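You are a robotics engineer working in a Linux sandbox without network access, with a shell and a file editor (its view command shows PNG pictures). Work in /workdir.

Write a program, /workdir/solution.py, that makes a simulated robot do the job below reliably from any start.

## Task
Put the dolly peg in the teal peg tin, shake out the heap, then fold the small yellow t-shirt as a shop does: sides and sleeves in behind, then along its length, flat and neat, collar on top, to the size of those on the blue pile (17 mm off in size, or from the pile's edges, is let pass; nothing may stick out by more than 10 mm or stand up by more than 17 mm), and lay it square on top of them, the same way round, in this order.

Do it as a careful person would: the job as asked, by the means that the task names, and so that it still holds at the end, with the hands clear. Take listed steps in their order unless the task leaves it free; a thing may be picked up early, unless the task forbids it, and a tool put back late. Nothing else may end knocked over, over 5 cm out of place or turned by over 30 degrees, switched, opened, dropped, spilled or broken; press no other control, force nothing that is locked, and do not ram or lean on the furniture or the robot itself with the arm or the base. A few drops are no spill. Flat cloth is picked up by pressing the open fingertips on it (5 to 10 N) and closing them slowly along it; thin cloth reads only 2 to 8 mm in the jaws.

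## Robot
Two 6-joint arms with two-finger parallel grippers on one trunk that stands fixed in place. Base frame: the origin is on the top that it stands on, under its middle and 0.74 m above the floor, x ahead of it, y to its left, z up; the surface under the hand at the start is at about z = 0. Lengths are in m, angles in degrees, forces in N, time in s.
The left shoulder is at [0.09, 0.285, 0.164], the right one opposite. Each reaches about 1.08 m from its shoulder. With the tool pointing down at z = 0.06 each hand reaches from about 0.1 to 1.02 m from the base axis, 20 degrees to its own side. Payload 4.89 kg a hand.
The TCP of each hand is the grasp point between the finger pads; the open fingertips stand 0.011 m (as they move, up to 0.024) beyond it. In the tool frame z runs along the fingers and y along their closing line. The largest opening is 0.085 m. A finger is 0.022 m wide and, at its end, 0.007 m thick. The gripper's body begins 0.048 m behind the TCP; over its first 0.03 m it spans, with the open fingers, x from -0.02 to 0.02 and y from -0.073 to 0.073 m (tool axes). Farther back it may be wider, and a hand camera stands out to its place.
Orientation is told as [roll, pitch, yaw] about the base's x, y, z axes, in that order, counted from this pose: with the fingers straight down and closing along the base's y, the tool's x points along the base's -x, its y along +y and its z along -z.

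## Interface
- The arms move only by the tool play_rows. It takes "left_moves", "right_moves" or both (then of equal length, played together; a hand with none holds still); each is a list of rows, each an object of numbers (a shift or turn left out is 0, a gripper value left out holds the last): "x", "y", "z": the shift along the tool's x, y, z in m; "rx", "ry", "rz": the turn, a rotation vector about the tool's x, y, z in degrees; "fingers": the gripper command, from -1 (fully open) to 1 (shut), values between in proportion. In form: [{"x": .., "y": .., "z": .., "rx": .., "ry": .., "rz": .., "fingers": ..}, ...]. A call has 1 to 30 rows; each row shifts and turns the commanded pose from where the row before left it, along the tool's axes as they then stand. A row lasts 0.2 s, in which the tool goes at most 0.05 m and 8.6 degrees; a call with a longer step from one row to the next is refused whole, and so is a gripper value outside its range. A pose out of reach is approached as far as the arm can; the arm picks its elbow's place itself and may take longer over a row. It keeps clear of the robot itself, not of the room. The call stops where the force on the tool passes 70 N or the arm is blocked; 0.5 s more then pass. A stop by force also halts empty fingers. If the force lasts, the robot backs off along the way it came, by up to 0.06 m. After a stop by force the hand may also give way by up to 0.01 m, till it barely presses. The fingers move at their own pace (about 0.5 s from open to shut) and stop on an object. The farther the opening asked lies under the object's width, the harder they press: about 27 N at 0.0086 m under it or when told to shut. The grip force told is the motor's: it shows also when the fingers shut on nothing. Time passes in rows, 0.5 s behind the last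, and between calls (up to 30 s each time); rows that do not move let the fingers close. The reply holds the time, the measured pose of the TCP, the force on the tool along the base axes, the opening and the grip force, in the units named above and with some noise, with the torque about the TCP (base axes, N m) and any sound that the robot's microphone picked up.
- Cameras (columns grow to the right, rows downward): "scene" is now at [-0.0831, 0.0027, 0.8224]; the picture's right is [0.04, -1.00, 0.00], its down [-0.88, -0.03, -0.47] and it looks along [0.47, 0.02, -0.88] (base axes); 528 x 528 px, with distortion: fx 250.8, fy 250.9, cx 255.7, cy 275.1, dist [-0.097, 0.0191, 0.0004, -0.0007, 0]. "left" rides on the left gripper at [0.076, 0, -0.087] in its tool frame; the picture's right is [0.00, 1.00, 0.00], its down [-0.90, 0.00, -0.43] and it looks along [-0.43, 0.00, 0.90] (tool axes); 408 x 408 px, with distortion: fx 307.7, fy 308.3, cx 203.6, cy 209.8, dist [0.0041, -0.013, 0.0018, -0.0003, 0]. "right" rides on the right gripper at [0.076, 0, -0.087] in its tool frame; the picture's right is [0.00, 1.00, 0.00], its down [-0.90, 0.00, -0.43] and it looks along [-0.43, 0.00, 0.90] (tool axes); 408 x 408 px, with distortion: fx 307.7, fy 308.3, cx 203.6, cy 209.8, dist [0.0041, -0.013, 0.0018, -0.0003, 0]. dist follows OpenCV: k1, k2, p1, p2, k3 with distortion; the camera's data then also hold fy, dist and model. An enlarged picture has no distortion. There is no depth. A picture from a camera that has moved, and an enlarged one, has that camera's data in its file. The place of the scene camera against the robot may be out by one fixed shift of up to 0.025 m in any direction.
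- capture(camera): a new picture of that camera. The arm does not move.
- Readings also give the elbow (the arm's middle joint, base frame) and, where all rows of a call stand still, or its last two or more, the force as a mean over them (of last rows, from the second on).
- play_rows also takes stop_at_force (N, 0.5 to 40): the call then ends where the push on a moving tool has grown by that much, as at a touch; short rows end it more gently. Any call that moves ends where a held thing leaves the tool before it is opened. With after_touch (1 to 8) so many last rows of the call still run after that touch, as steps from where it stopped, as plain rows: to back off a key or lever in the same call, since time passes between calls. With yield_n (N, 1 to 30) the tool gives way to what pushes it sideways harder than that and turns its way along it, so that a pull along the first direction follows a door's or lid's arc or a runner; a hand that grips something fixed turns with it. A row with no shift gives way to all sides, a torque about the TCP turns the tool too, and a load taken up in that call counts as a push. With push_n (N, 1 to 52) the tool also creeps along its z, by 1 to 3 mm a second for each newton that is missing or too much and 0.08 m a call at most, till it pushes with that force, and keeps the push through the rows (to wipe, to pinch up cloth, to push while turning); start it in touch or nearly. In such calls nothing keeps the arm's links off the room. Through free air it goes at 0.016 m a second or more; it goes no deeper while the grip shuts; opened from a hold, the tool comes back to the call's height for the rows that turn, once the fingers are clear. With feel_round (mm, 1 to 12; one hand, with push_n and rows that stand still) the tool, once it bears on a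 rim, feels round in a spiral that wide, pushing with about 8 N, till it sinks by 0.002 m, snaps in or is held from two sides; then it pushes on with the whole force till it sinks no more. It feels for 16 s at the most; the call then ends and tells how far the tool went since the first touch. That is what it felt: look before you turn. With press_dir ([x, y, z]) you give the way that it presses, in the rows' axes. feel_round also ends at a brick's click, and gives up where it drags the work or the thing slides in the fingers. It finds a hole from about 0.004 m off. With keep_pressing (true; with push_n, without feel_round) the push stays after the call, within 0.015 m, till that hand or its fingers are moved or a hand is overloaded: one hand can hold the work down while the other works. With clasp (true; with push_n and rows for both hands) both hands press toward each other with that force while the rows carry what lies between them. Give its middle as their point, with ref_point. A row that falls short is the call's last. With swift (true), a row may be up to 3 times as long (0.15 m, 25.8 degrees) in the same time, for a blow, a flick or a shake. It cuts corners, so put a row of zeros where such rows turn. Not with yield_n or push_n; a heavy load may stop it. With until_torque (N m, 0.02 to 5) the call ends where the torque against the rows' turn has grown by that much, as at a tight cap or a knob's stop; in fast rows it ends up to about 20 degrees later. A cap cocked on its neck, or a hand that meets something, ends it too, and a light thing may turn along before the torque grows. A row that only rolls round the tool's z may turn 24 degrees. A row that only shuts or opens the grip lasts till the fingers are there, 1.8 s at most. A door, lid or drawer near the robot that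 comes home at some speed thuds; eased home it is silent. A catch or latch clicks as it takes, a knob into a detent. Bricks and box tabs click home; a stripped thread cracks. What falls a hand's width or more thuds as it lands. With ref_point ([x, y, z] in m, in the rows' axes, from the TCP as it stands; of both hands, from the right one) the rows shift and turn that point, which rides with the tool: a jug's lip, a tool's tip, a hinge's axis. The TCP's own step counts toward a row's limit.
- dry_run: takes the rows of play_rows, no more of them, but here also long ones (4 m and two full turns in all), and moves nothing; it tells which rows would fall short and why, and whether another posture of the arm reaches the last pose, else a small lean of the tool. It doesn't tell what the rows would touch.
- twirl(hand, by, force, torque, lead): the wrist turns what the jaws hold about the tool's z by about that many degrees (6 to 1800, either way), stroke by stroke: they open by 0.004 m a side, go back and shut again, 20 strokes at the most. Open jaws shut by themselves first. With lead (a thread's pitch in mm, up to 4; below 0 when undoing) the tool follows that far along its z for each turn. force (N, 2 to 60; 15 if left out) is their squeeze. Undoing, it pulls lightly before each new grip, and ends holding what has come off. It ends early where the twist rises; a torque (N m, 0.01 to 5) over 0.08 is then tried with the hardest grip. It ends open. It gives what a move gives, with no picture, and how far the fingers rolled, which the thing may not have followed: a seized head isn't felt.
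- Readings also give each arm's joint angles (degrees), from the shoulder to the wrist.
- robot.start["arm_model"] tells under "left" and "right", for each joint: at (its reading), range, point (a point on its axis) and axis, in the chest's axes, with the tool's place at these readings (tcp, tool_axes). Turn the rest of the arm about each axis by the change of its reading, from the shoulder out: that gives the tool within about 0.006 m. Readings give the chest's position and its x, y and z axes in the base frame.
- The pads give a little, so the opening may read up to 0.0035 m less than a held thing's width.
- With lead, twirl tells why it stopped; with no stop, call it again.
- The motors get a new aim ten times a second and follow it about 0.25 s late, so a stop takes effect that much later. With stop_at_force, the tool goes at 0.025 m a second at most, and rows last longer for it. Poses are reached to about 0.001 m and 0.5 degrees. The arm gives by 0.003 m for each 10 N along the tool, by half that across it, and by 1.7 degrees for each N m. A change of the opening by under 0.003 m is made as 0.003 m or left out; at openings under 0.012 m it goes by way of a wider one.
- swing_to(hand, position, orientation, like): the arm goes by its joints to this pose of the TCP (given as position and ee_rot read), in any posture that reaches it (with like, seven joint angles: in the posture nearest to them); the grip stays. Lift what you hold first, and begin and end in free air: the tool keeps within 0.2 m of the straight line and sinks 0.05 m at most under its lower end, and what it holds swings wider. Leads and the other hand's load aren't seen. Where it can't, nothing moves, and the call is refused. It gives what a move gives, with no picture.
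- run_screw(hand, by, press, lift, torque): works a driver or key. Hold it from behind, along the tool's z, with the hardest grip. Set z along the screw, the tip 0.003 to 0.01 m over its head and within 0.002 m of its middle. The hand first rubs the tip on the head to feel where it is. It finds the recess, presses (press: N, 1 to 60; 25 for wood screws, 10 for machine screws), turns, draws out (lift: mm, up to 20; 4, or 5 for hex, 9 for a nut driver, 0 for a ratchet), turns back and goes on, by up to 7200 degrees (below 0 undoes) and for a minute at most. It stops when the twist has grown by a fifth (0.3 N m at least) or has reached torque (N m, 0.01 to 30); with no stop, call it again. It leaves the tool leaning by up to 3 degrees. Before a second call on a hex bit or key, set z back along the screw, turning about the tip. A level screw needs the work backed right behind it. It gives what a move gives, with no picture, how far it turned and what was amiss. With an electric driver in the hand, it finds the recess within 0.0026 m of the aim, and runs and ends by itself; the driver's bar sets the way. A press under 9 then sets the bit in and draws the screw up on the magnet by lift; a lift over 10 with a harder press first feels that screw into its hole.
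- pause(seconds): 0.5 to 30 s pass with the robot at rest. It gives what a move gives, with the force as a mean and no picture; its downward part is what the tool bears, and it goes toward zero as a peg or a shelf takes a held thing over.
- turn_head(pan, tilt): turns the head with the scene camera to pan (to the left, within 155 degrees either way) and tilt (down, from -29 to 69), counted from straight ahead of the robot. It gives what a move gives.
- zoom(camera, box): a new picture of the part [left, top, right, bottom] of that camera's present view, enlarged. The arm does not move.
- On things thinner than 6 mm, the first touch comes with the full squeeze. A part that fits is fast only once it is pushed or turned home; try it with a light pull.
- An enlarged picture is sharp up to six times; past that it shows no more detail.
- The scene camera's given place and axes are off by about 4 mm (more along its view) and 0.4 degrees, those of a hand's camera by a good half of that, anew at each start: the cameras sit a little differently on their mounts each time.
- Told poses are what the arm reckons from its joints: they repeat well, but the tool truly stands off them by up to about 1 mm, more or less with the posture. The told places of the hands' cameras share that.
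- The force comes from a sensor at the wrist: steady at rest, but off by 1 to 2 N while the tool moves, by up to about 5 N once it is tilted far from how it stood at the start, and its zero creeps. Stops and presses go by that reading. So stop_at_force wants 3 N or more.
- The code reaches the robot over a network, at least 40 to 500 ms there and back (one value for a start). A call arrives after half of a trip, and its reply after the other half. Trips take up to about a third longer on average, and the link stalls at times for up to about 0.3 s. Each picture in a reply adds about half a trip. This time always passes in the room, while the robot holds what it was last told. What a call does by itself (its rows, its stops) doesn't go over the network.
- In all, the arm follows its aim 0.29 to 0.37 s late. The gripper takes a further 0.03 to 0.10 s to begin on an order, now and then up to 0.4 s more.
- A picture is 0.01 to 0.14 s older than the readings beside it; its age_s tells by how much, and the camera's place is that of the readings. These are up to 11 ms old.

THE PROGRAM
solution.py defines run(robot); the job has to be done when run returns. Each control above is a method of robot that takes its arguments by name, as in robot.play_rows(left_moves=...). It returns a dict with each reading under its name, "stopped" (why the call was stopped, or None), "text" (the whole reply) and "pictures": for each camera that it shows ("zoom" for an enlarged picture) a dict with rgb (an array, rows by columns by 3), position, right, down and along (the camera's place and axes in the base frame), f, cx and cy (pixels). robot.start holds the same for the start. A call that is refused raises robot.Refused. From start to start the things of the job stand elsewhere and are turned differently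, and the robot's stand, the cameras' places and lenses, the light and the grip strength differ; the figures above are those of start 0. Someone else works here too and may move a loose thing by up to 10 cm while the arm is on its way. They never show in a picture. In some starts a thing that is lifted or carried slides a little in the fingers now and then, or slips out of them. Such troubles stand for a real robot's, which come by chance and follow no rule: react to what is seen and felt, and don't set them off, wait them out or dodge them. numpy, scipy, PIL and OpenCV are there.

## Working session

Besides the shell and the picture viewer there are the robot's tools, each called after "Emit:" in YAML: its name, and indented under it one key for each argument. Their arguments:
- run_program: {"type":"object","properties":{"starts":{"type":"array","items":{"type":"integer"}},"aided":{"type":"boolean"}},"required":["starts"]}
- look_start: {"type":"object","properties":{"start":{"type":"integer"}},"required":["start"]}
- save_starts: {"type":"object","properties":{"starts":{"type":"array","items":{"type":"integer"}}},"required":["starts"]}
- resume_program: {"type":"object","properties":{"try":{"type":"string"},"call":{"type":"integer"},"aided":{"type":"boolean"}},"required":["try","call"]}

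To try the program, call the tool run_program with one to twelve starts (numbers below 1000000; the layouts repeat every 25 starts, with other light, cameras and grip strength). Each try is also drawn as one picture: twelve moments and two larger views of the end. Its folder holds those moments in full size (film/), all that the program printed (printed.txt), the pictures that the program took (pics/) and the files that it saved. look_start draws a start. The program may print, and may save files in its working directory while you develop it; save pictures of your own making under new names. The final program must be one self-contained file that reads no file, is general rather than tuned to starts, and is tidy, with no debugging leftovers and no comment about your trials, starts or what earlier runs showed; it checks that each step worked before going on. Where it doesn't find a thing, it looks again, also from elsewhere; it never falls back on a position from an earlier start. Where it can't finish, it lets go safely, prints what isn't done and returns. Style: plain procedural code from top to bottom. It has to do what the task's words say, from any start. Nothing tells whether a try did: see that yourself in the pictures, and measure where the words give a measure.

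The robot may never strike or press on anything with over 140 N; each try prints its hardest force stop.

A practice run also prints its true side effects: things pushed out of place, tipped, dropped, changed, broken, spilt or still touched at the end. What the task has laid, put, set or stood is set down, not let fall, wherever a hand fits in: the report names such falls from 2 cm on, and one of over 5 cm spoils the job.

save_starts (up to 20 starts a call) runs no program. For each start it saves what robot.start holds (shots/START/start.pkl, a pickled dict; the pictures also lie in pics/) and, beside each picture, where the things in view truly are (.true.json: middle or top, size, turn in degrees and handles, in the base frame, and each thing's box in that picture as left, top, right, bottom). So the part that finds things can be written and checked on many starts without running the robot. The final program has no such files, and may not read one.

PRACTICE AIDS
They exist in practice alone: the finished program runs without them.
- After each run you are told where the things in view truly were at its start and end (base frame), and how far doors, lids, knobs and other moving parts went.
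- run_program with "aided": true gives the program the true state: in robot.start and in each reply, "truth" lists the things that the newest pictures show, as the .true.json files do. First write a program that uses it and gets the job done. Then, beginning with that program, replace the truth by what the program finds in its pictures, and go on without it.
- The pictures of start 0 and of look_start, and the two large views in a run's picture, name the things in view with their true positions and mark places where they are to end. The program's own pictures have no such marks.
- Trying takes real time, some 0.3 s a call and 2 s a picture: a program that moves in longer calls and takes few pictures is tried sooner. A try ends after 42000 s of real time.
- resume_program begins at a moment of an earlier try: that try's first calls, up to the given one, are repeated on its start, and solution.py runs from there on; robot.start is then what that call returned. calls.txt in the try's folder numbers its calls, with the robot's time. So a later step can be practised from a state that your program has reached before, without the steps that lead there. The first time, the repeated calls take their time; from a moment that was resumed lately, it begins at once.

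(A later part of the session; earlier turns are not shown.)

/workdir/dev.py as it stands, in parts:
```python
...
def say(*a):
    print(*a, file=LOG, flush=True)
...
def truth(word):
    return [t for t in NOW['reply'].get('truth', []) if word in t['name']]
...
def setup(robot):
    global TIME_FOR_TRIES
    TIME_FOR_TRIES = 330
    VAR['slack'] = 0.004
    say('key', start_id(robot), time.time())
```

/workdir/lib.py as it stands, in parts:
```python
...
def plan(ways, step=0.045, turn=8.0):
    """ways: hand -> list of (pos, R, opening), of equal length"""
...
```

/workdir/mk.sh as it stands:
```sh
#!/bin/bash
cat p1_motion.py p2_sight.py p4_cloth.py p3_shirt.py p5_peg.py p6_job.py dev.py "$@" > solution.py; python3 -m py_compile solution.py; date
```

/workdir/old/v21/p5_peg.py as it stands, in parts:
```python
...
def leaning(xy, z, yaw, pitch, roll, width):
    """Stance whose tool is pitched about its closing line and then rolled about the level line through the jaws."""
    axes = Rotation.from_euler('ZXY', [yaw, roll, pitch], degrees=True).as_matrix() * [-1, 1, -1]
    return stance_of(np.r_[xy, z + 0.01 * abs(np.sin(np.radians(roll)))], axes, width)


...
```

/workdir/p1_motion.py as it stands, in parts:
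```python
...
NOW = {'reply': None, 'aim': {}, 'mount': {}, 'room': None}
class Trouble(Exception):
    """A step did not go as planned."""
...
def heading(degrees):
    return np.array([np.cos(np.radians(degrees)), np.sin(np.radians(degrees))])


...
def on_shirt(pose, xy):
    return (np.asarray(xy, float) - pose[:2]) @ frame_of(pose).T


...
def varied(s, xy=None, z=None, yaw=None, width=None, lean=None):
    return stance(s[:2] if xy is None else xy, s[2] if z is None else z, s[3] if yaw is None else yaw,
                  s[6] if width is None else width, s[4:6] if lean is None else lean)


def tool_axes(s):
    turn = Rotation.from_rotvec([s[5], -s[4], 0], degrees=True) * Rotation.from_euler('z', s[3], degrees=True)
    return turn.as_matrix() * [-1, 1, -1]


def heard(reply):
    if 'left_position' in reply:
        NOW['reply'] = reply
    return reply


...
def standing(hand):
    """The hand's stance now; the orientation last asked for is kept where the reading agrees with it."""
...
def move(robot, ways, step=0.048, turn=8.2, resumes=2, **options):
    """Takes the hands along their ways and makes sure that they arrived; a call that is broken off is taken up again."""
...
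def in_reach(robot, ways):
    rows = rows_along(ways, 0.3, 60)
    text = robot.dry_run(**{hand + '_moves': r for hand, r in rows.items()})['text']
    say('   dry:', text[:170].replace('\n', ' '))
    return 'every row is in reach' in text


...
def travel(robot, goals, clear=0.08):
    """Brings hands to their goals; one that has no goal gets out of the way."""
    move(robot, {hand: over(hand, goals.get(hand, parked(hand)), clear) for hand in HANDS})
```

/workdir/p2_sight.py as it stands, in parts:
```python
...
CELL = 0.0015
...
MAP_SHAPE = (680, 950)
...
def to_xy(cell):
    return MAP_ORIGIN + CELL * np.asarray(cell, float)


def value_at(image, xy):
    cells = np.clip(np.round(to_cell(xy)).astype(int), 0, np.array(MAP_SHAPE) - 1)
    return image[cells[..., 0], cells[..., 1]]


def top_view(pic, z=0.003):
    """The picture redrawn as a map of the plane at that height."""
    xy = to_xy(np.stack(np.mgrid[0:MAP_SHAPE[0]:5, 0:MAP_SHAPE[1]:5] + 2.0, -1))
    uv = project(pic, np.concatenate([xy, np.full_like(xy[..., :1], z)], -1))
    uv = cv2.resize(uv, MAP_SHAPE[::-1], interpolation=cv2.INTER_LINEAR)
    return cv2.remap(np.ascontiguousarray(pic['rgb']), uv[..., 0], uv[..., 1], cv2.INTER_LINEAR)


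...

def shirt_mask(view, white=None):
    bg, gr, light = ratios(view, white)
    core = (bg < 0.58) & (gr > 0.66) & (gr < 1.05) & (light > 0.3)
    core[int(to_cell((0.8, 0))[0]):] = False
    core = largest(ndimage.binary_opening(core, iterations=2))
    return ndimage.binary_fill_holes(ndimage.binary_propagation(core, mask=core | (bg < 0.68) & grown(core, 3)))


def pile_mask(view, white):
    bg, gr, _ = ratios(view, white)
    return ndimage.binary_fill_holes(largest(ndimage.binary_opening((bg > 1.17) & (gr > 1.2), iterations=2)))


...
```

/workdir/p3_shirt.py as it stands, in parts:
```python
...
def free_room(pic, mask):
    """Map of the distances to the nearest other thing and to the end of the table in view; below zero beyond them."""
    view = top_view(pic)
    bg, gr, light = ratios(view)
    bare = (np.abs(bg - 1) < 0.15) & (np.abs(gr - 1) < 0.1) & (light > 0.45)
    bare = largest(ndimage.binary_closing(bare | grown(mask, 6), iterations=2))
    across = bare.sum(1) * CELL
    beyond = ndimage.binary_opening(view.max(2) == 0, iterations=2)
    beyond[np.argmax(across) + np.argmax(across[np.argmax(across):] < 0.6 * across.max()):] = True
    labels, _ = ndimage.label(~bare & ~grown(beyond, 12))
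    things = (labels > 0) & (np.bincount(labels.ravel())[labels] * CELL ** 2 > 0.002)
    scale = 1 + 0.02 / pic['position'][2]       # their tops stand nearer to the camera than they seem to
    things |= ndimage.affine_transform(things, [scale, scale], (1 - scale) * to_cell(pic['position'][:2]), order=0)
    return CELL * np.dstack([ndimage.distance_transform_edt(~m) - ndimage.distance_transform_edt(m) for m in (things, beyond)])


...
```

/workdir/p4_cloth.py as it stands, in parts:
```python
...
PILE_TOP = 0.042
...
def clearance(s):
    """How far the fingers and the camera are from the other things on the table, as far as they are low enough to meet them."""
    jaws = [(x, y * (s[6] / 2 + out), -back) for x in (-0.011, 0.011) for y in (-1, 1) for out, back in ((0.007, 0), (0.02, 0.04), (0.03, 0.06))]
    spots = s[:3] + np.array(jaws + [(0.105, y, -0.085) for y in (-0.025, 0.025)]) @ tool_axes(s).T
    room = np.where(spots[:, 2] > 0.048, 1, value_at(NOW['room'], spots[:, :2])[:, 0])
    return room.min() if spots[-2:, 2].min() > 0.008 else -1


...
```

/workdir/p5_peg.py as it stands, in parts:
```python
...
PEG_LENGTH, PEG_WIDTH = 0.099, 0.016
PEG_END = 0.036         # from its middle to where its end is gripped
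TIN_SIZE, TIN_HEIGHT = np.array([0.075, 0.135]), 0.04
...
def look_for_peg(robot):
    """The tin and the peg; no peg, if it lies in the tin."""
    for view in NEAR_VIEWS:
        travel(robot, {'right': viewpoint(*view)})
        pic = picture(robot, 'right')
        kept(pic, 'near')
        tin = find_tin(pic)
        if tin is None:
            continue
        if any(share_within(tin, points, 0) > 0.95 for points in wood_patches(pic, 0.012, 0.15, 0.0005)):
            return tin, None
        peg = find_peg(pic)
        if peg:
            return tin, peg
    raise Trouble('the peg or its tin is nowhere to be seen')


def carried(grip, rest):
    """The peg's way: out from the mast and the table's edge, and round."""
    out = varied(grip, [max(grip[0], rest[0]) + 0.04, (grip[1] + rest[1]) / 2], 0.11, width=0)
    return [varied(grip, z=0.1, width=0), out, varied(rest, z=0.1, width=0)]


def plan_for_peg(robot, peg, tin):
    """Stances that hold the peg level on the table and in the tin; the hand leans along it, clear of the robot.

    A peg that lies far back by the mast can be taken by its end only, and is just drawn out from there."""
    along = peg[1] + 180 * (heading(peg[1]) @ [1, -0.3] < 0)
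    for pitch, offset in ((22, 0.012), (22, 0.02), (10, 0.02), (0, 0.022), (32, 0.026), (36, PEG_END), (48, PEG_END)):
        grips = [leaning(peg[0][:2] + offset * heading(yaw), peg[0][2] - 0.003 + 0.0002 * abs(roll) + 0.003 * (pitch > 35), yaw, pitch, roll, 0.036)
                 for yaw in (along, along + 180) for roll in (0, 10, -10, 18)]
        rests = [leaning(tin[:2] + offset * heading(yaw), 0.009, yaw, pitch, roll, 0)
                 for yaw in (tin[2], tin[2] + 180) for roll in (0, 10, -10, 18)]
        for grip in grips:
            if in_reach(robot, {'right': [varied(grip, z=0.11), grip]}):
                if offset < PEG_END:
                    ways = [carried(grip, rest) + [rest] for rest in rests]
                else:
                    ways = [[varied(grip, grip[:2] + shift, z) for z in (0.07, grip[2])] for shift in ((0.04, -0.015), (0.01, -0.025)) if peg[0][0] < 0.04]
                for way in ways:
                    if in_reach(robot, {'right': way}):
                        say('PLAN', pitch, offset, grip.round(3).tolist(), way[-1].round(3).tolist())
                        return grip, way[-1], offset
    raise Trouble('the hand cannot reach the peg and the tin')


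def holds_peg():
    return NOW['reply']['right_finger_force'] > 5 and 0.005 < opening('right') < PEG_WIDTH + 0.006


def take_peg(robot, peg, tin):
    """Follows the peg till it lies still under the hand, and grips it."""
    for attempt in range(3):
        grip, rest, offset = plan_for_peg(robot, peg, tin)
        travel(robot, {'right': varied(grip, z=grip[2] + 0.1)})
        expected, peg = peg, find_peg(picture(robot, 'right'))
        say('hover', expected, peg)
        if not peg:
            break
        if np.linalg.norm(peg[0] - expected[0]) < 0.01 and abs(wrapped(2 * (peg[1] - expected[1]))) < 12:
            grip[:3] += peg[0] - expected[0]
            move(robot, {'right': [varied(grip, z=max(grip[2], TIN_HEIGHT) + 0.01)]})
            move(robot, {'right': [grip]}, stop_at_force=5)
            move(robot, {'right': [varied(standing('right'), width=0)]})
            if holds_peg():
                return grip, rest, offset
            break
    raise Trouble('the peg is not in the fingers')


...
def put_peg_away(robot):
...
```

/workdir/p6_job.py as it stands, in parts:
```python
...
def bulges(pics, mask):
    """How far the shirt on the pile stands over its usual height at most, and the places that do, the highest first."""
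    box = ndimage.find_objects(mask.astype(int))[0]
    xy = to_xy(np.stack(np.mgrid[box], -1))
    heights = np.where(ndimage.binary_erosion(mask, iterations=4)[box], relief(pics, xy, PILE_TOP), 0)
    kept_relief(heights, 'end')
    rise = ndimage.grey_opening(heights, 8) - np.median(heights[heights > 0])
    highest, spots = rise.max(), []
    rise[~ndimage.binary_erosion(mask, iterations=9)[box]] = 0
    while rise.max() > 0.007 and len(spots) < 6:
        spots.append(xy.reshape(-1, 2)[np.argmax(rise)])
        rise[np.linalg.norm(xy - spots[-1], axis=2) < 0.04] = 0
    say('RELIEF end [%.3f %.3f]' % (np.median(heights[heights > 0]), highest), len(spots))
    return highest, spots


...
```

View /workdir/tmp/a.png

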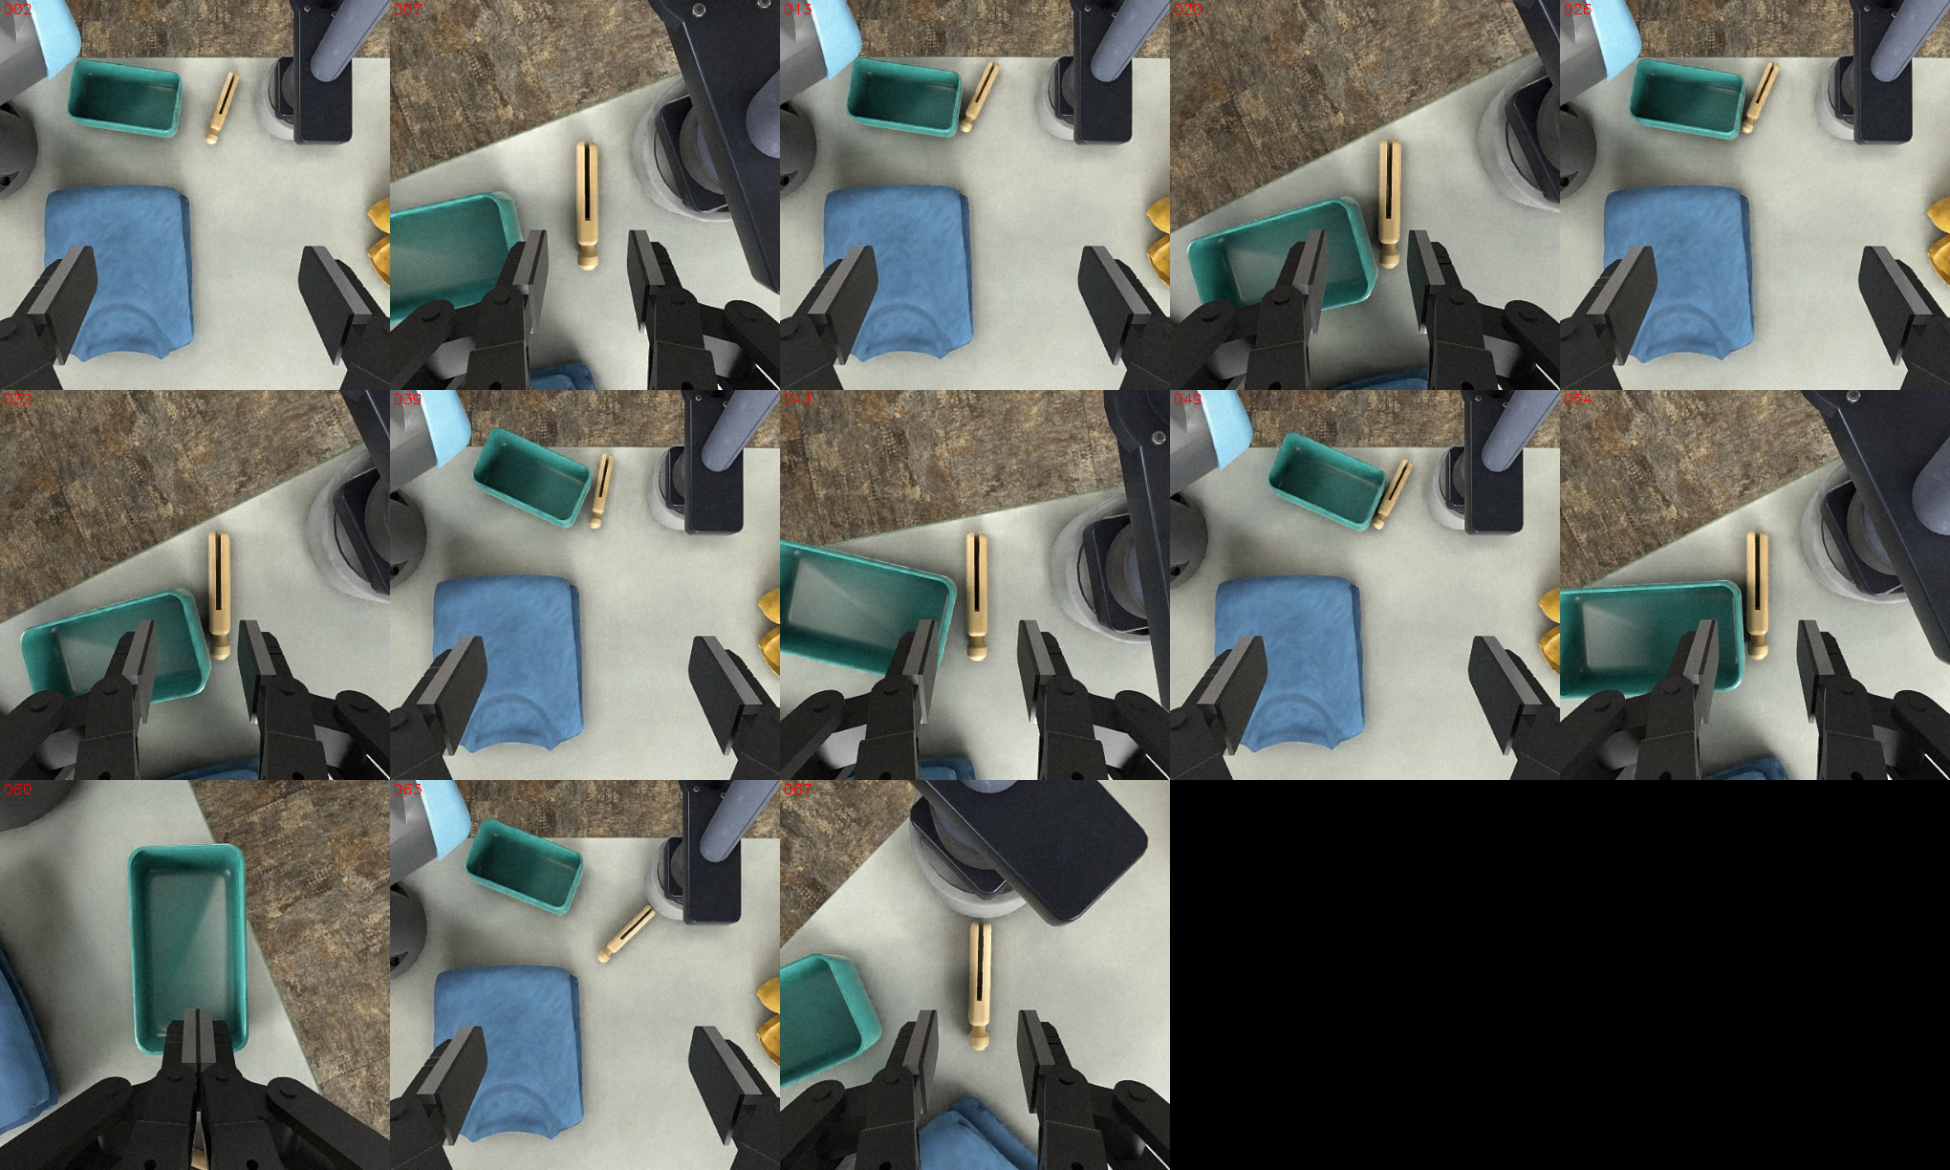

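```bash
cd /workdir && python3 vm.py 039 'fit|trail' 0.75 25; grep -n 'FIT\|== \|TROUBLE\|SEAM' runs/039_start25/log.txt | cut -c1-200
```

```text
(900, 1725, 3)
58:== hoist
73:FIT [0.576, -0.298, 331.364] score 0.26 area 0.0388 0 {'neck': 0.36, 'hem': 0.0, 'shoulder': 0.0, 'sleeve': 0.0, 'flank': 0.0}
75:== spread
97:FIT [0.598, -0.269, 294.781] score 0.31 area 0.0845 0 {'neck': 0.12, 'hem': 0.8, 'shoulder': 0.0, 'sleeve': 0.0, 'flank': 0.0}
99:== spread
113:FIT [0.66, -0.128, 310.182] score 0.45 area 0.1056 0 {'neck': 0.6, 'hem': 0.34, 'shoulder': 0.0, 'sleeve': 0.0, 'flank': 0.13}
115:== spread
138:FIT [0.693, -0.035, 7.461] score 0.29 area 0.0788 0 {'neck': 0.52, 'hem': 0.0, 'shoulder': 0.75, 'sleeve': 0.0, 'flank': 0.0}
140:== spread
162:FIT [0.587, 0.063, 44.641] score 0.26 area 0.0510 0 {'neck': 0.31, 'hem': 0.0, 'shoulder': 0.98, 'sleeve': 0.31, 'flank': 0.0}
164:== spread
186:FIT [0.519, -0.144, 250.888] score 0.29 area 0.0712 0 {'neck': 0.5, 'hem': 0.0, 'shoulder': 0.48, 'sleeve': 0.56, 'flank': 0.0}
188:== spread
210:FIT [0.664, -0.122, 334.441] score 0.44 area 0.0783 0 {'neck': 0.71, 'hem': 0.0, 'shoulder': 0.0, 'sleeve': 0.0, 'flank': 0.0}
212:== spread
```

View /workdir/tmp/a.png

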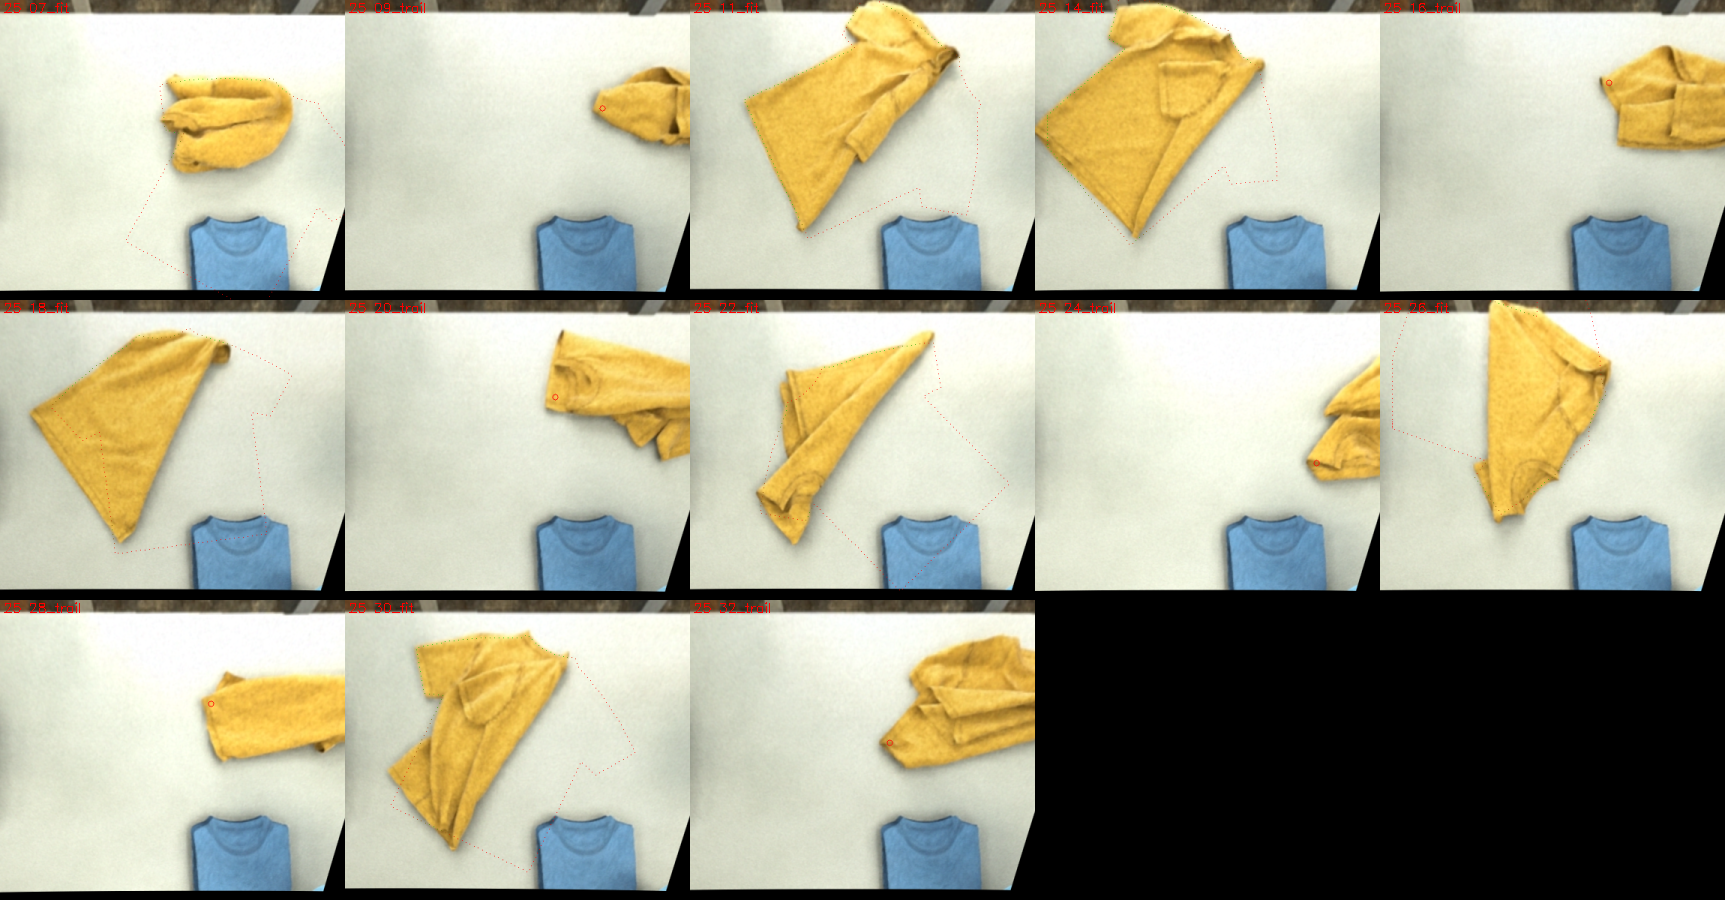

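```bash
cd /workdir && for f in runs/029_start*/log.txt runs/036_start*/log.txt runs/039_start*/log.txt; do echo -n "$(echo $f | cut -d/ -f2): "; grep 'FIT\|^== \(spread\|open\|first\|hoist\)' $f | sed -e 's/FIT \[[^,]*, [^,]*, \([-0-9]*\)\.[0-9]*\] score \([0-9.]*\) area \([0-9.]*\).*/(\1 \2)/' -e 's/== spread/S/; s/== open/O/; s/== first.*/F/; s/== hoist/H/' | tr '\n' ' '; echo; done
```

```text
029_start1: H (327 0.26) S (293 0.39) S (310 0.38) S (310 0.38) S (312 0.46) S (312 0.45) S (305 0.38) S (313 0.50) S (313 0.50) S (302 0.39) S (97 0.61) 
029_start10: H (347 0.23) S (-10 0.37) O (-10 0.37) S (18 0.64) O (109 0.51) O (111 0.73) F 
029_start11: H (332 0.26) S (17 0.60) O (110 0.60) O (111 0.69) F 
029_start12: H (188 0.26) S (230 0.26) S (-0 0.30) S (115 0.49) O (110 0.58) O (111 0.68) F 
029_start2: H (328 0.22) S (327 0.39) S (99 0.67) O (117 0.50) O (111 0.70) F 
029_start3: H (345 0.28) S (223 0.44) S (7 0.57) O (106 0.67) O (111 0.70) F 
029_start4: H (330 0.27) S (15 0.62) O (111 0.55) O (109 0.64) F H (51 0.26) S (139 0.27) 
029_start5: H (331 0.27) S (252 0.31) S (16 0.54) O (106 0.62) O (109 0.70) F 
029_start6: H (174 0.22) S (14 0.61) O (112 0.53) O (110 0.71) F 
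029_start7: H (233 0.24) S (23 0.55) O (110 0.61) O (111 0.71) F 
029_start8: H (326 0.26) S (236 0.35) S (102 0.52) O (108 0.56) O (113 0.67) F 
029_start9: H (194 0.28) S (3 0.40) O (113 0.34) S (116 0.38) O (109 0.63) O (108 0.61) F 
036_start12: H (189 0.26) S (12 0.52) O (113 0.63) O (109 0.69) F 
036_start13: H (307 0.22) S (16 0.66) O (102 0.61) O (111 0.71) F 
036_start14: H (324 0.27) S (243 0.33) S (50 0.36) S (302 0.39) S (47 0.34) S (148 0.29) S (218 0.40) S 
036_start15: H (5 0.28) S (325 0.36) S (233 0.32) S (13 0.67) O (113 0.62) O (108 0.71) F 
036_start16: H (332 0.26) S (18 0.64) O (110 0.63) O (107 0.70) F 
036_start17: H (235 0.23) S (13 0.55) O (111 0.62) O (110 0.70) F 
036_start18: H (234 0.23) S (328 0.37) S (11 0.59) O (108 0.54) O (106 0.55) O (109 0.73) F 
036_start19: H (231 0.29) S (357 0.46) O (109 0.66) F 
036_start20: H (334 0.26) S (244 0.29) S (60 0.34) S (136 0.28) S (328 0.29) S (102 0.60) O (109 0.68) O 
036_start21: H (331 0.28) S (296 0.36) S (99 0.69) O (100 0.54) O (113 0.68) O (99 0.67) O (109 0.68) F (120 0.56) O (110 0.68) F 
036_start22: H (188 0.25) S (220 0.30) S (97 0.63) O (106 0.70) F 
036_start23: H (21 0.26) S (27 0.30) S (93 0.56) O (110 0.67) O (112 0.70) F 
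039_start25: H (331 0.26) S (294 0.31) S (310 0.45) S (7 0.29) S (44 0.26) S (250 0.29) S (334 0.44) S 
039_start26: H (238 0.27) S (360 0.53) O (107 0.68) F 
039_start27: H (321 0.21) S (22 0.65) O (109 0.62) O (112 0.71) F 
039_start28: H (13 0.25) S (92 0.29) S (104 0.58) O (108 0.47) O (108 0.70) F 
039_start29: H (331 0.26) S (293 0.33) S (101 0.69) O (108 0.63) O (112 0.72) F 
039_start30: H (331 0.26) S (15 0.59) O (114 0.58) O (108 0.71) F 
039_start35: H (0 0.23) S (122 0.29) S (110 0.44) O (110 0.67) F H (154 0.33) S 
039_start39: H (219 0.30) S (240 0.34) S (110 0.59) O (99 0.60) O (113 0.69) F 
039_start40: H (314 0.22) S (18 0.66) O (110 0.52) O (111 0.71) F 
039_start43: H (189 0.24) S (354 0.31) S (97 0.60) O (110 0.57) O (111 0.73) F 
039_start45: H (333 0.28) S (8 0.53) O (112 0.58) O (108 0.68) F H (182 0.35) S 
039_start49: H (332 0.26) S (16 0.62) O (113 0.67) F 
```

```bash
cd /workdir && for f in runs/036_start*/log.txt runs/039_start*/log.txt; do echo "$(echo $f | cut -d/ -f2): $(grep '^== pile\|^across\|^cost\|^MEASURE\|^RELIEF\|^GRIP . 0.0045' $f | sed -e 's/\[{.*//; s/np.float64//g; s/RELIEF end//; s/across \[[^]]*\]//; s/== pile//; s/GRIP . 0.0045//; s/(.left., ([0-9.]*),//;s/(.right., ([0-9.]*),//' | tr '\n' ' ' | tr -s ' ')"; done | cut -c1-330; python3 tmp/tr.py 039 packet,end | cut -c1-220
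```

```text
036_start12:  [ 0.3371 -0.1911 0.5385] level 0.066 length 0.232 width 0.062 [ 0.0068), 0.008)] [0.029 0.008] 4 [0.027 0.007] 1 MEASURE [ 0. -3. 1. -2.] 0.007 
036_start13:  [ 0.3369 -0.1765 -0.8314] level 0.068 length 0.234 width 0.065 [ 0.0087), 0.0096)] [0.021 0.020] 5 [0.018 0.010] 2 MEASURE [ 1. 1. 3. -4.] 0.01 
036_start14: 
036_start15:  [ 0.3346 -0.2285 0.6587] level 0.065 length 0.232 width 0.060 [ 0.0063), 0.0053)] 
036_start16:  [ 0.3346 -0.1893 0.1075] level 0.069 length 0.234 width 0.067 [ 0.0072), 0.008)] [0.024 0.009] 4 [0.022 0.007] 0 MEASURE [ -4. -11. 11. -1.] 0.007 
036_start17:  [ 0.327 -0.1909 2.9136] level 0.067 length 0.233 width 0.064 [ 0.0064), 0.0064)] [0.024 0.008] 1 MEASURE [-6. -6. 1. 3.] 0.008 
036_start18:  [ 0.3391 -0.2365 3.3054] level 0.066 length 0.229 width 0.060 [ 0.0036), 0.0061)] 
036_start19:  [ 0.3389 -0.2447 -0.7703] level 0.067 length 0.233 width 0.064 [ 0.0081), 0.0085)] [0.030 0.014] 4 [0.030 0.007] 1 MEASURE [ 3. -2. -1. 2.] 0.007 
036_start20: 
036_start21:  [ 0.3308 -0.2026 -1.395 ] level 0.065 length 0.232 width 0.061 [ 0.0085), 0.0076)] [0.018 0.011] 5 [0.017 0.006] 0 MEASURE [ 3. -5. -7. -2.] 0.006 
036_start22:  [ 0.3407 -0.2267 7.6927] level 0.069 length 0.234 width 0.067 [ 0.0072), 0.0059)] [0.031 0.006] 0 MEASURE [ 3. -3. 1. -3.] 0.006 
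036_start23:  [ 0.3298 -0.212 -1.824 ] level 0.070 length 0.234 width 0.069 [ 0.0084), 0.008)] [0.026 0.015] 6 [0.025 0.009] 1 MEASURE [ 3. -3. -6. -2.] 0.009 
039_start25: 
039_start26:  [ 0.3373 -0.2077 6.1207] level 0.072 length 0.228 width 0.062 cost 32.0 lean [-31. -25.] [ 0.0091), 0.0083)] [0.023 0.010] 6 [0.022 0.007] 0 MEASURE [ 3. -8. -7. -6.] 0.007 
039_start27:  [ 0.331 -0.199 -3.2987] level 0.066 length 0.232 width 0.062 cost 24.0 lean [-35. -11.] [ 0.0072), 0.008)] [0.024 0.006] 0 MEASURE [ 4. -2. -4. -2.] 0.006 
039_start28:  [ 0.3352 -0.2164 -1.8912] level 0.070 length 0.231 width 0.062 cost 32.0 lean [-34. -20.] [ 0.0084), 0.0076)] [0.025 0.012] 3 [0.024 0.007] 1 MEASURE [ 3. 2. -2. -2.] 0.007 
039_start29:  [ 0.3338 -0.2465 -5.2949] level 0.066 length 0.232 width 0.062 cost 44.2 lean [-35. -27.] [ 0.008), 0.0083)] [0.021 0.012] 4 [0.019 0.007] 0 MEASURE [ 6. -3. 2. -4.] 0.007 
039_start30:  [ 0.339 -0.2257 1.4735] level 0.066 length 0.232 width 0.063 cost 32.6 lean [-33. -22.] [ 0.0057), 0.0067)] [0.024 0.017] 5 [0.021 0.007] 0 MEASURE [ 3. -6. 1. -7.] 0.007 
039_start35:  [ 0.3316 -0.2323 0.734 ] level 0.070 length 0.229 width 0.062 cost 45.5 lean [-32. -30.] [ 0.0071), 0.0076)] [0.025 0.007] 0 MEASURE [ 1. -16. -2. -12.] 0.007 
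039_start39:  [ 0.3318 -0.1622 8.0451] level 0.074 length 0.228 width 0.062 cost 16.0 lean [-34. -9.] [ 0.0094), 0.0083)] [0.028 0.020] 4 [0.027 0.011] 2 MEASURE [ 5. -9. 3. 3.] 0.011 
039_start40:  [ 0.3381 -0.2295 0.2813] level 0.068 length 0.230 width 0.062 cost 38.0 lean [-33. -21.] [ 0.006), 0.0084)] [0.028 0.008] 3 [0.026 0.006] 0 MEASURE [ 6. -4. -1. -3.] 0.006 
039_start43:  [ 0.3373 -0.2351 3.8782] level 0.069 length 0.229 width 0.062 cost 43.7 lean [-32. -23.] [ 0.008), 0.0087)] [0.023 0.014] 4 [0.023 0.008] 2 MEASURE [ 3. -5. -4. -8.] 0.008 
039_start45:  [ 0.342 -0.1938 0.9137] level 0.069 length 0.234 width 0.066 cost 22.2 lean [-35. -5.] [ 0.008), 0.0065)] 
039_start49:  [ 0.3371 -0.2094 -2.2064] level 0.067 length 0.231 width 0.062 cost 26.5 lean [-35. -11.] [ 0.0068), 0.0071)] [0.026 0.011] 6 [0.025 0.007] 0 MEASURE [ 1. -6. 0. 3.] 0.007 
26 packet neck [1, 8, 2] corners [[-92, 27, 12], [91, 26, 7], [-96, 225, 12], [88, 216, 3]] hem [[-57, 48, 26], [29, 47, 21]] top 38 ctr [-6, 128, 13]
26 end neck [-6, 18, 5] corners [[-90, 17, 13], [87, 30, 19], [-102, 213, 15], [79, 220, 8]] hem [[-36, 36, 2], [57, 38, 8]] top 35 ctr [-3, 121, 13]
26 end neck [-7, 20, 3] corners [[-93, 17, 12], [88, 32, 19], [-101, 214, 12], [80, 221, 7]] hem [[-36, 36, 2], [57, 37, 8]] top 31 ctr [-3, 122, 12]
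27 packet neck [0, 8, 2] corners [[-90, 12, 2], [94, 17, 8], [-92, 226, 14], [89, 230, 16]] hem [[-33, 39, 10], [30, 47, 16]] top 35 ctr [0, 130, 11]
27 end neck [1, 11, 3] corners [[-94, 17, 21], [83, 14, 15], [-96, 225, 14], [90, 218, 7]] hem [[-40, 35, 10], [30, 28, 10]] top 31 ctr [-5, 125, 12]
28 packet neck [1, 5, 2] corners [[-95, 19, 4], [89, 16, 4], [-87, 226, 22], [90, 225, 23]] hem [[-50, 50, 12], [31, 46, 26]] top 39 ctr [-2, 130, 12]
28 end neck [-4, 7, 4] corners [[-92, 18, 14], [88, 22, 22], [-95, 221, 10], [84, 215, 16]] hem [[-31, 31, 6], [46, 38, 11]] top 36 ctr [-4, 124, 12]
28 end neck [-4, 8, 4] corners [[-91, 18, 14], [89, 23, 22], [-95, 222, 10], [84, 220, 9]] hem [[-31, 31, 6], [46, 38, 11]] top 31 ctr [-3, 124, 11]
29 packet neck [-3, 11, 2] corners [[-96, 21, 12], [92, 20, 11], [-98, 219, 10], [93, 223, 23]] hem [[-30, 37, 9], [42, 49, 15]] top 37 ctr [-2, 131, 11]
29 end neck [4, 15, 6] corners [[-89, 20, 20], [87, 23, 16], [-104, 207, 17], [89, 217, 13]] hem [[-45, 28, 9], [25, 38, 7]] top 35 ctr [-1, 125, 12]
29 end neck [4, 15, 6] corners [[-89, 20, 20], [88, 24, 15], [-105, 208, 14], [89, 218, 11]] hem [[-45, 28, 9], [26, 38, 7]] top 29 ctr [-1, 126, 11]
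30 packet neck [3, 8, 2] corners [[-90, 17, 12], [92, 17, 5], [-88, 230, 17], [85, 227, 12]] hem [[-29, 54, 22], [31, 41, 11]] top 35 ctr [2, 132, 11]
30 end neck [-2, 16, 5] corners [[-91, 22, 22], [83, 19, 19], [-89, 209, 10], [88, 209, 16]] hem [[-35, 19, 8], [26, 50, 5]] top 42 ctr [-1, 122, 15]
30 end neck [-3, 16, 5] corners [[-95, 26, 30], [84, 18, 17], [-91, 211, 7], [89, 210, 14]] hem [[-35, 19, 7], [26, 50, 5]] top 34 ctr [0, 122, 12]
35 packet neck [-5, 10, 2] corners [[-85, 7, 4], [96, 30, 4], [-88, 220, 6], [92, 222, 28]] hem [[0, 49, 20], [48, 41, 12]] top 37 ctr [4, 128, 11]
35 end neck [13, 28, 12] corners [[-86, 34, 10], [93, 32, 24], [-100, 207, 4], [85, 211, 9]] hem [[-44, 37, 12], [-2, 46, 14]] top 36 ctr [-7, 123, 14]
39 packet neck [5, 10, 2] corners [[-90, 19, 7], [87, 25, 7], [-100, 220, 12], [95, 219, 28]] hem [[-24, 58, 20], [42, 49, 6]] top 49 ctr [4, 133, 13]
39 end neck [-6, 18, 2] corners [[-97, 34, 17], [88, 24, 12], [-99, 210, 9], [94, 225, 4]] hem [[-47, 40, 9], [15, 50, 6]] top 44 ctr [-7, 130, 14]
39 end neck [-5, 19, 2] corners [[-97, 35, 18], [89, 25, 11], [-98, 214, 12], [94, 225, 5]] hem [[-47, 40, 9], [15, 50, 6]] top 33 ctr [-7, 130, 12]
40 packet neck [1, 10, 2] corners [[-86, 13, 7], [93, 25, 6], [-95, 225, 9], [93, 230, 8]] hem [[-18, 42, 11], [40, 50, 9]] top 36 ctr [2, 132, 11]
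40 end neck [-3, 21, 10] corners [[-97, 32, 11], [81, 19, 21], [-95, 221, 3], [90, 218, 6]] hem [[-47, 30, 11], [15, 30, 17]] top 35 ctr [-5, 123, 12]
40 end neck [-3, 21, 10] corners [[-97, 32, 11], [81, 19, 20], [-96, 220, 2], [90, 218, 6]] hem [[-46, 30, 11], [15, 29, 17]] top 34 ctr [-5, 123, 11]
43 packet neck [-7, 8, 2] corners [[-93, 14, 8], [90, 19, 6], [-91, 223, 21], [89, 227, 26]] hem [[-21, 44, 18], [46, 48, 17]] top 37 ctr [2, 130, 12]
43 end neck [9, 18, 8] corners [[-91, 24, 8], [83, 13, 12], [-92, 208, 26], [87, 210, 16]] hem [[-50, 36, 14], [13, 22, 7]] top 39 ctr [-5, 120, 13]
43 end neck [7, 17, 7] corners [[-93, 25, 9], [83, 13, 11], [-90, 212, 7], [87, 216, 9]] hem [[-50, 35, 13], [13, 22, 7]] top 34 ctr [-5, 120, 12]
45 packet neck [0, 6, 2] corners [[-89, 14, 2], [89, 16, 8], [-91, 230, 18], [93, 226, 18]] hem [[-32, 54, 22], [27, 42, 12]] top 35 ctr [-1, 134, 11]
49 packet neck [-4, 7, 2] corners [[-89, 8, 9], [97, 26, 9], [-88, 222, 19], [94, 228, 24]] hem [[-21, 50, 15], [47, 44, 11]] top 38 ctr [2, 129, 12]
49 end neck [11, 19, 6] corners [[-89, 34, 13], [88, 23, 26], [-94, 229, 4], [89, 219, 7]] hem [[-48, 44, 7], [20, 41, 13]] top 37 ctr [-3, 130, 12]
49 end neck [8, 19, 6] corners [[-93, 36, 14], [87, 22, 26], [-94, 228, 2], [91, 217, 14]] hem [[-50, 43, 7], [21, 41, 13]] top 35 ctr [-3, 130, 11]
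```

```bash
cd /workdir && mkdir -p old/v39 && cp p?_*.py dev.py old/v39/
python3 - <<'E'
import re
s=open('p3_shirt.py').read()
s=s.replace('''    return CELL * np.dstack([ndimage.distance_transform_edt(~m) - ndimage.distance_transform_edt(m) for m in (things, beyond)])
''','''    return distances_to(things, beyond)
''')
open('p3_shirt.py','w').write(s)
s=open('p2_sight.py').read()
s=s.replace('''def shirt_mask(view''','''def distances_to(*masks):
    """Maps of the distance to each of the masks; below zero inside them."""
    return CELL * np.dstack([ndimage.distance_transform_edt(~mask) - ndimage.distance_transform_edt(mask) for mask in masks])


def shirt_mask(view''')
open('p2_sight.py','w').write(s)

s=open('p5_peg.py').read()
s=s.replace('''    """The tin and the peg; no peg, if it lies in the tin."""''','''    """The tin and the peg, or no peg if it lies in the tin; the room beside the tin and the pile is noted."""''')
s=s.replace('''        if peg:
            return tin, peg
''','''        if peg:
            within = (np.abs(on_shirt(tin, to_xy(np.stack(np.indices(MAP_SHAPE), -1)))) < TIN_SIZE / 2).all(2)
            NOW['room'] = distances_to(within | pile_mask(top_view(pic, 0.033), None) & (peg[0][2] < PILE_TOP))
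            return tin, peg
''')
a=s.index('def plan_for_peg'); b=s.index('def holds_peg')
s=s[:a]+'''def grips_along(peg, pitch, offset):
    """Stances that hold the peg level, so far from its middle; the hand leans along it, clear of the robot."""
    along = peg[1] + 180 * (heading(peg[1]) @ [1, -0.3] < 0)
    return [leaning(peg[0][:2] + offset * heading(yaw), peg[0][2] - 0.003 + 0.0002 * abs(roll) + 0.003 * (pitch > 35), yaw, pitch, roll, 0.036)
            for yaw in (along, along + 180) for roll in (0, 10, -10, 18)]


def plan_for_peg(robot, peg, tin):
    """Stances that hold the peg on the table and in the tin, if the fingers have room beside it.

    A peg that lies far back by the mast can be taken by its end only, and is just drawn out from there."""
    for pitch, offset in ((22, 0.012), (22, 0.02), (10, 0.02), (0, 0.022), (32, 0.026), (36, PEG_END), (48, PEG_END)):
        rests = [leaning(tin[:2] + offset * heading(yaw), 0.009, yaw, pitch, roll, 0)
                 for yaw in (tin[2], tin[2] + 180) for roll in (0, 10, -10, 18)]
        for grip in grips_along(peg, pitch, offset):
            grip = grip if clearance(grip) > 0.002 else varied(grip, width=0.027)
            say('   clear %.3f' % clearance(grip))
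            if clearance(grip) > 0 and in_reach(robot, {'right': [varied(grip, z=0.11), grip]}):
                if offset < PEG_END:
                    ways = [carried(grip, rest) + [rest] for rest in rests]
                else:
                    ways = [[varied(grip, grip[:2] + shift, z) for z in (0.07, grip[2])] for shift in ((0.04, -0.015), (0.01, -0.025)) if peg[0][0] < 0.04]
                for way in ways:
                    if in_reach(robot, {'right': way}):
                        say('PLAN', pitch, offset, grip.round(3).tolist(), way[-1].round(3).tolist())
                        return grip, way[-1], offset
    return None


def draw_peg_clear(robot, peg):
    """Sets the shut fingers on the peg and draws it to where there is more room."""
    def room(shift):
        body = peg[0][:2] + np.linspace(-0.5, 0.5, 7)[:, None] * PEG_LENGTH * heading(peg[1]) + np.multiply.outer((0.5, 1), shift)[:, None]
        return np.min([value_at(NOW['room'], body)[..., 0], np.linalg.norm(body, axis=2) - 0.04, body[..., 0] + 0.08], (0, 2)).sum()

    for shift in sorted((0.035 * heading(angle) for angle in range(0, 360, 20)), key=room, reverse=True)[:4]:
        for grip in grips_along(peg, 22, 0.004) + grips_along(peg, 10, 0.004):
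            on = varied(grip, z=grip[2] + PEG_WIDTH / 2 + 0.006, width=0)
            way = [varied(on, z=0.1), on, varied(on, on[:2] + shift), varied(on, on[:2] + shift, 0.1)]
            if clearance(on) > -0.002 and in_reach(robot, {'right': way}):
                say('DRAW', shift.round(3), on.round(3), clearance(on))
                travel(robot, {'right': varied(on, z=on[2] + 0.03)}, 0.11)
                move(robot, {'right': [varied(on, z=on[2] - 0.006)]}, stop_at_force=3)
                start = standing('right')
                if start[2] < on[2] + 0.006:
                    move(robot, {'right': [varied(start, start[:2] + shift)]}, step=0.005, push_n=4, press_dir=(tool_axes(start).T @ [0, 0, -1]).tolist())
                return move(robot, {'right': [varied(standing('right'), z=0.1)]})
    raise Trouble('the hand cannot reach the peg and the tin')


'''+s[b:]
s=s.replace('''        grip, rest, offset = plan_for_peg(robot, peg, tin)
        travel''','''        plan = plan_for_peg(robot, peg, tin)
        if not plan:
            draw_peg_clear(robot, peg)
            break
        grip = plan[0]
        travel''')
s=s.replace('''            move(robot, {'right': [varied(standing('right'), width=0)]})
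            if holds_peg():
                return grip, rest, offset
''','''            if standing('right')[2] < grip[2] + 0.005:
                move(robot, {'right': [varied(standing('right'), width=0)]})
            if holds_peg():
                return plan
''')
open('p5_peg.py','w').write(s)
E
cat > pegrun.py <<'E'


def run(robot):
    heard(robot.start)
    setup(robot)
    global tr
    def tr():
        NOW['truth'] = NOW['reply'].get('truth')
        for t in truth('peg'):
            say('   TRUTH', t['name'], t['centre'], t['yaw'], t['tilt'])
    try:
        put_peg_away(robot)
        say('== done')
    except Trouble as trouble:
        say('FAILED', trouble)
E
./mk.sh pegrun.py; ls runs/039_start30/.. | tail -3
```

```text
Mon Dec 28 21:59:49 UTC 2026
039_start43
039_start45
039_start49
```

Emit:
resume_program:
  try: "039_start30"
  call: 41
  aided: true

```text
start 30: the program ran to its end; ended at 86 s after 37 calls; force stops 0; side effects: none; picture: runs/040_start30/film.png
truly, at the start (base frame, m): dolly peg middle [0.01, -0.095, 0.008], turned -20.0 degrees; tin top [0.003, -0.218, 0.004], turned -98.0 degrees; small yellow t-shirt middle [0.165, 0.209, 0.033], its own corners (two of the hem, then the upper outer ends) [[0.097, 0.209, 0.001], [0.156, 0.211, 0.001], [0.199, 0.11, 0.001], [0.11, 0.287, 0.001]], the middle of its top edge [0.254, 0.203, 0.008], 19% lying open; ironing basket middle [0.537, 0.415, 0.023], turned 10.0 degrees; folded blue t-shirt middle [0.225, -0.229, 0.031], turned -88.0 degrees; folded blue t-shirt middle [0.235, -0.225, 0.01], turned -91.0 degrees
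truly, at the end (base frame, m): dolly peg middle [-0.001, -0.168, 0.012], turned 66.0 degrees; tin top [-0.006, -0.181, 0.004], turned -114.0 degrees; small yellow t-shirt middle [0.165, 0.209, 0.033], its own corners (two of the hem, then the upper outer ends) [[0.097, 0.209, 0.001], [0.156, 0.211, 0.001], [0.199, 0.11, 0.001], [0.11, 0.287, 0.001]], the middle of its top edge [0.254, 0.203, 0.008], 19% lying open; folded blue t-shirt middle [0.225, -0.229, 0.031], turned -88.0 degrees; ironing basket middle [0.537, 0.415, 0.023], turned 10.0 degrees; folded blue t-shirt middle [0.235, -0.225, 0.01], turned -91.0 degrees; teal peg tin middle [-0.006, -0.181, 0.02], turned -114.0 degrees
Putting the peg away: the peg is not in the fingers.
```

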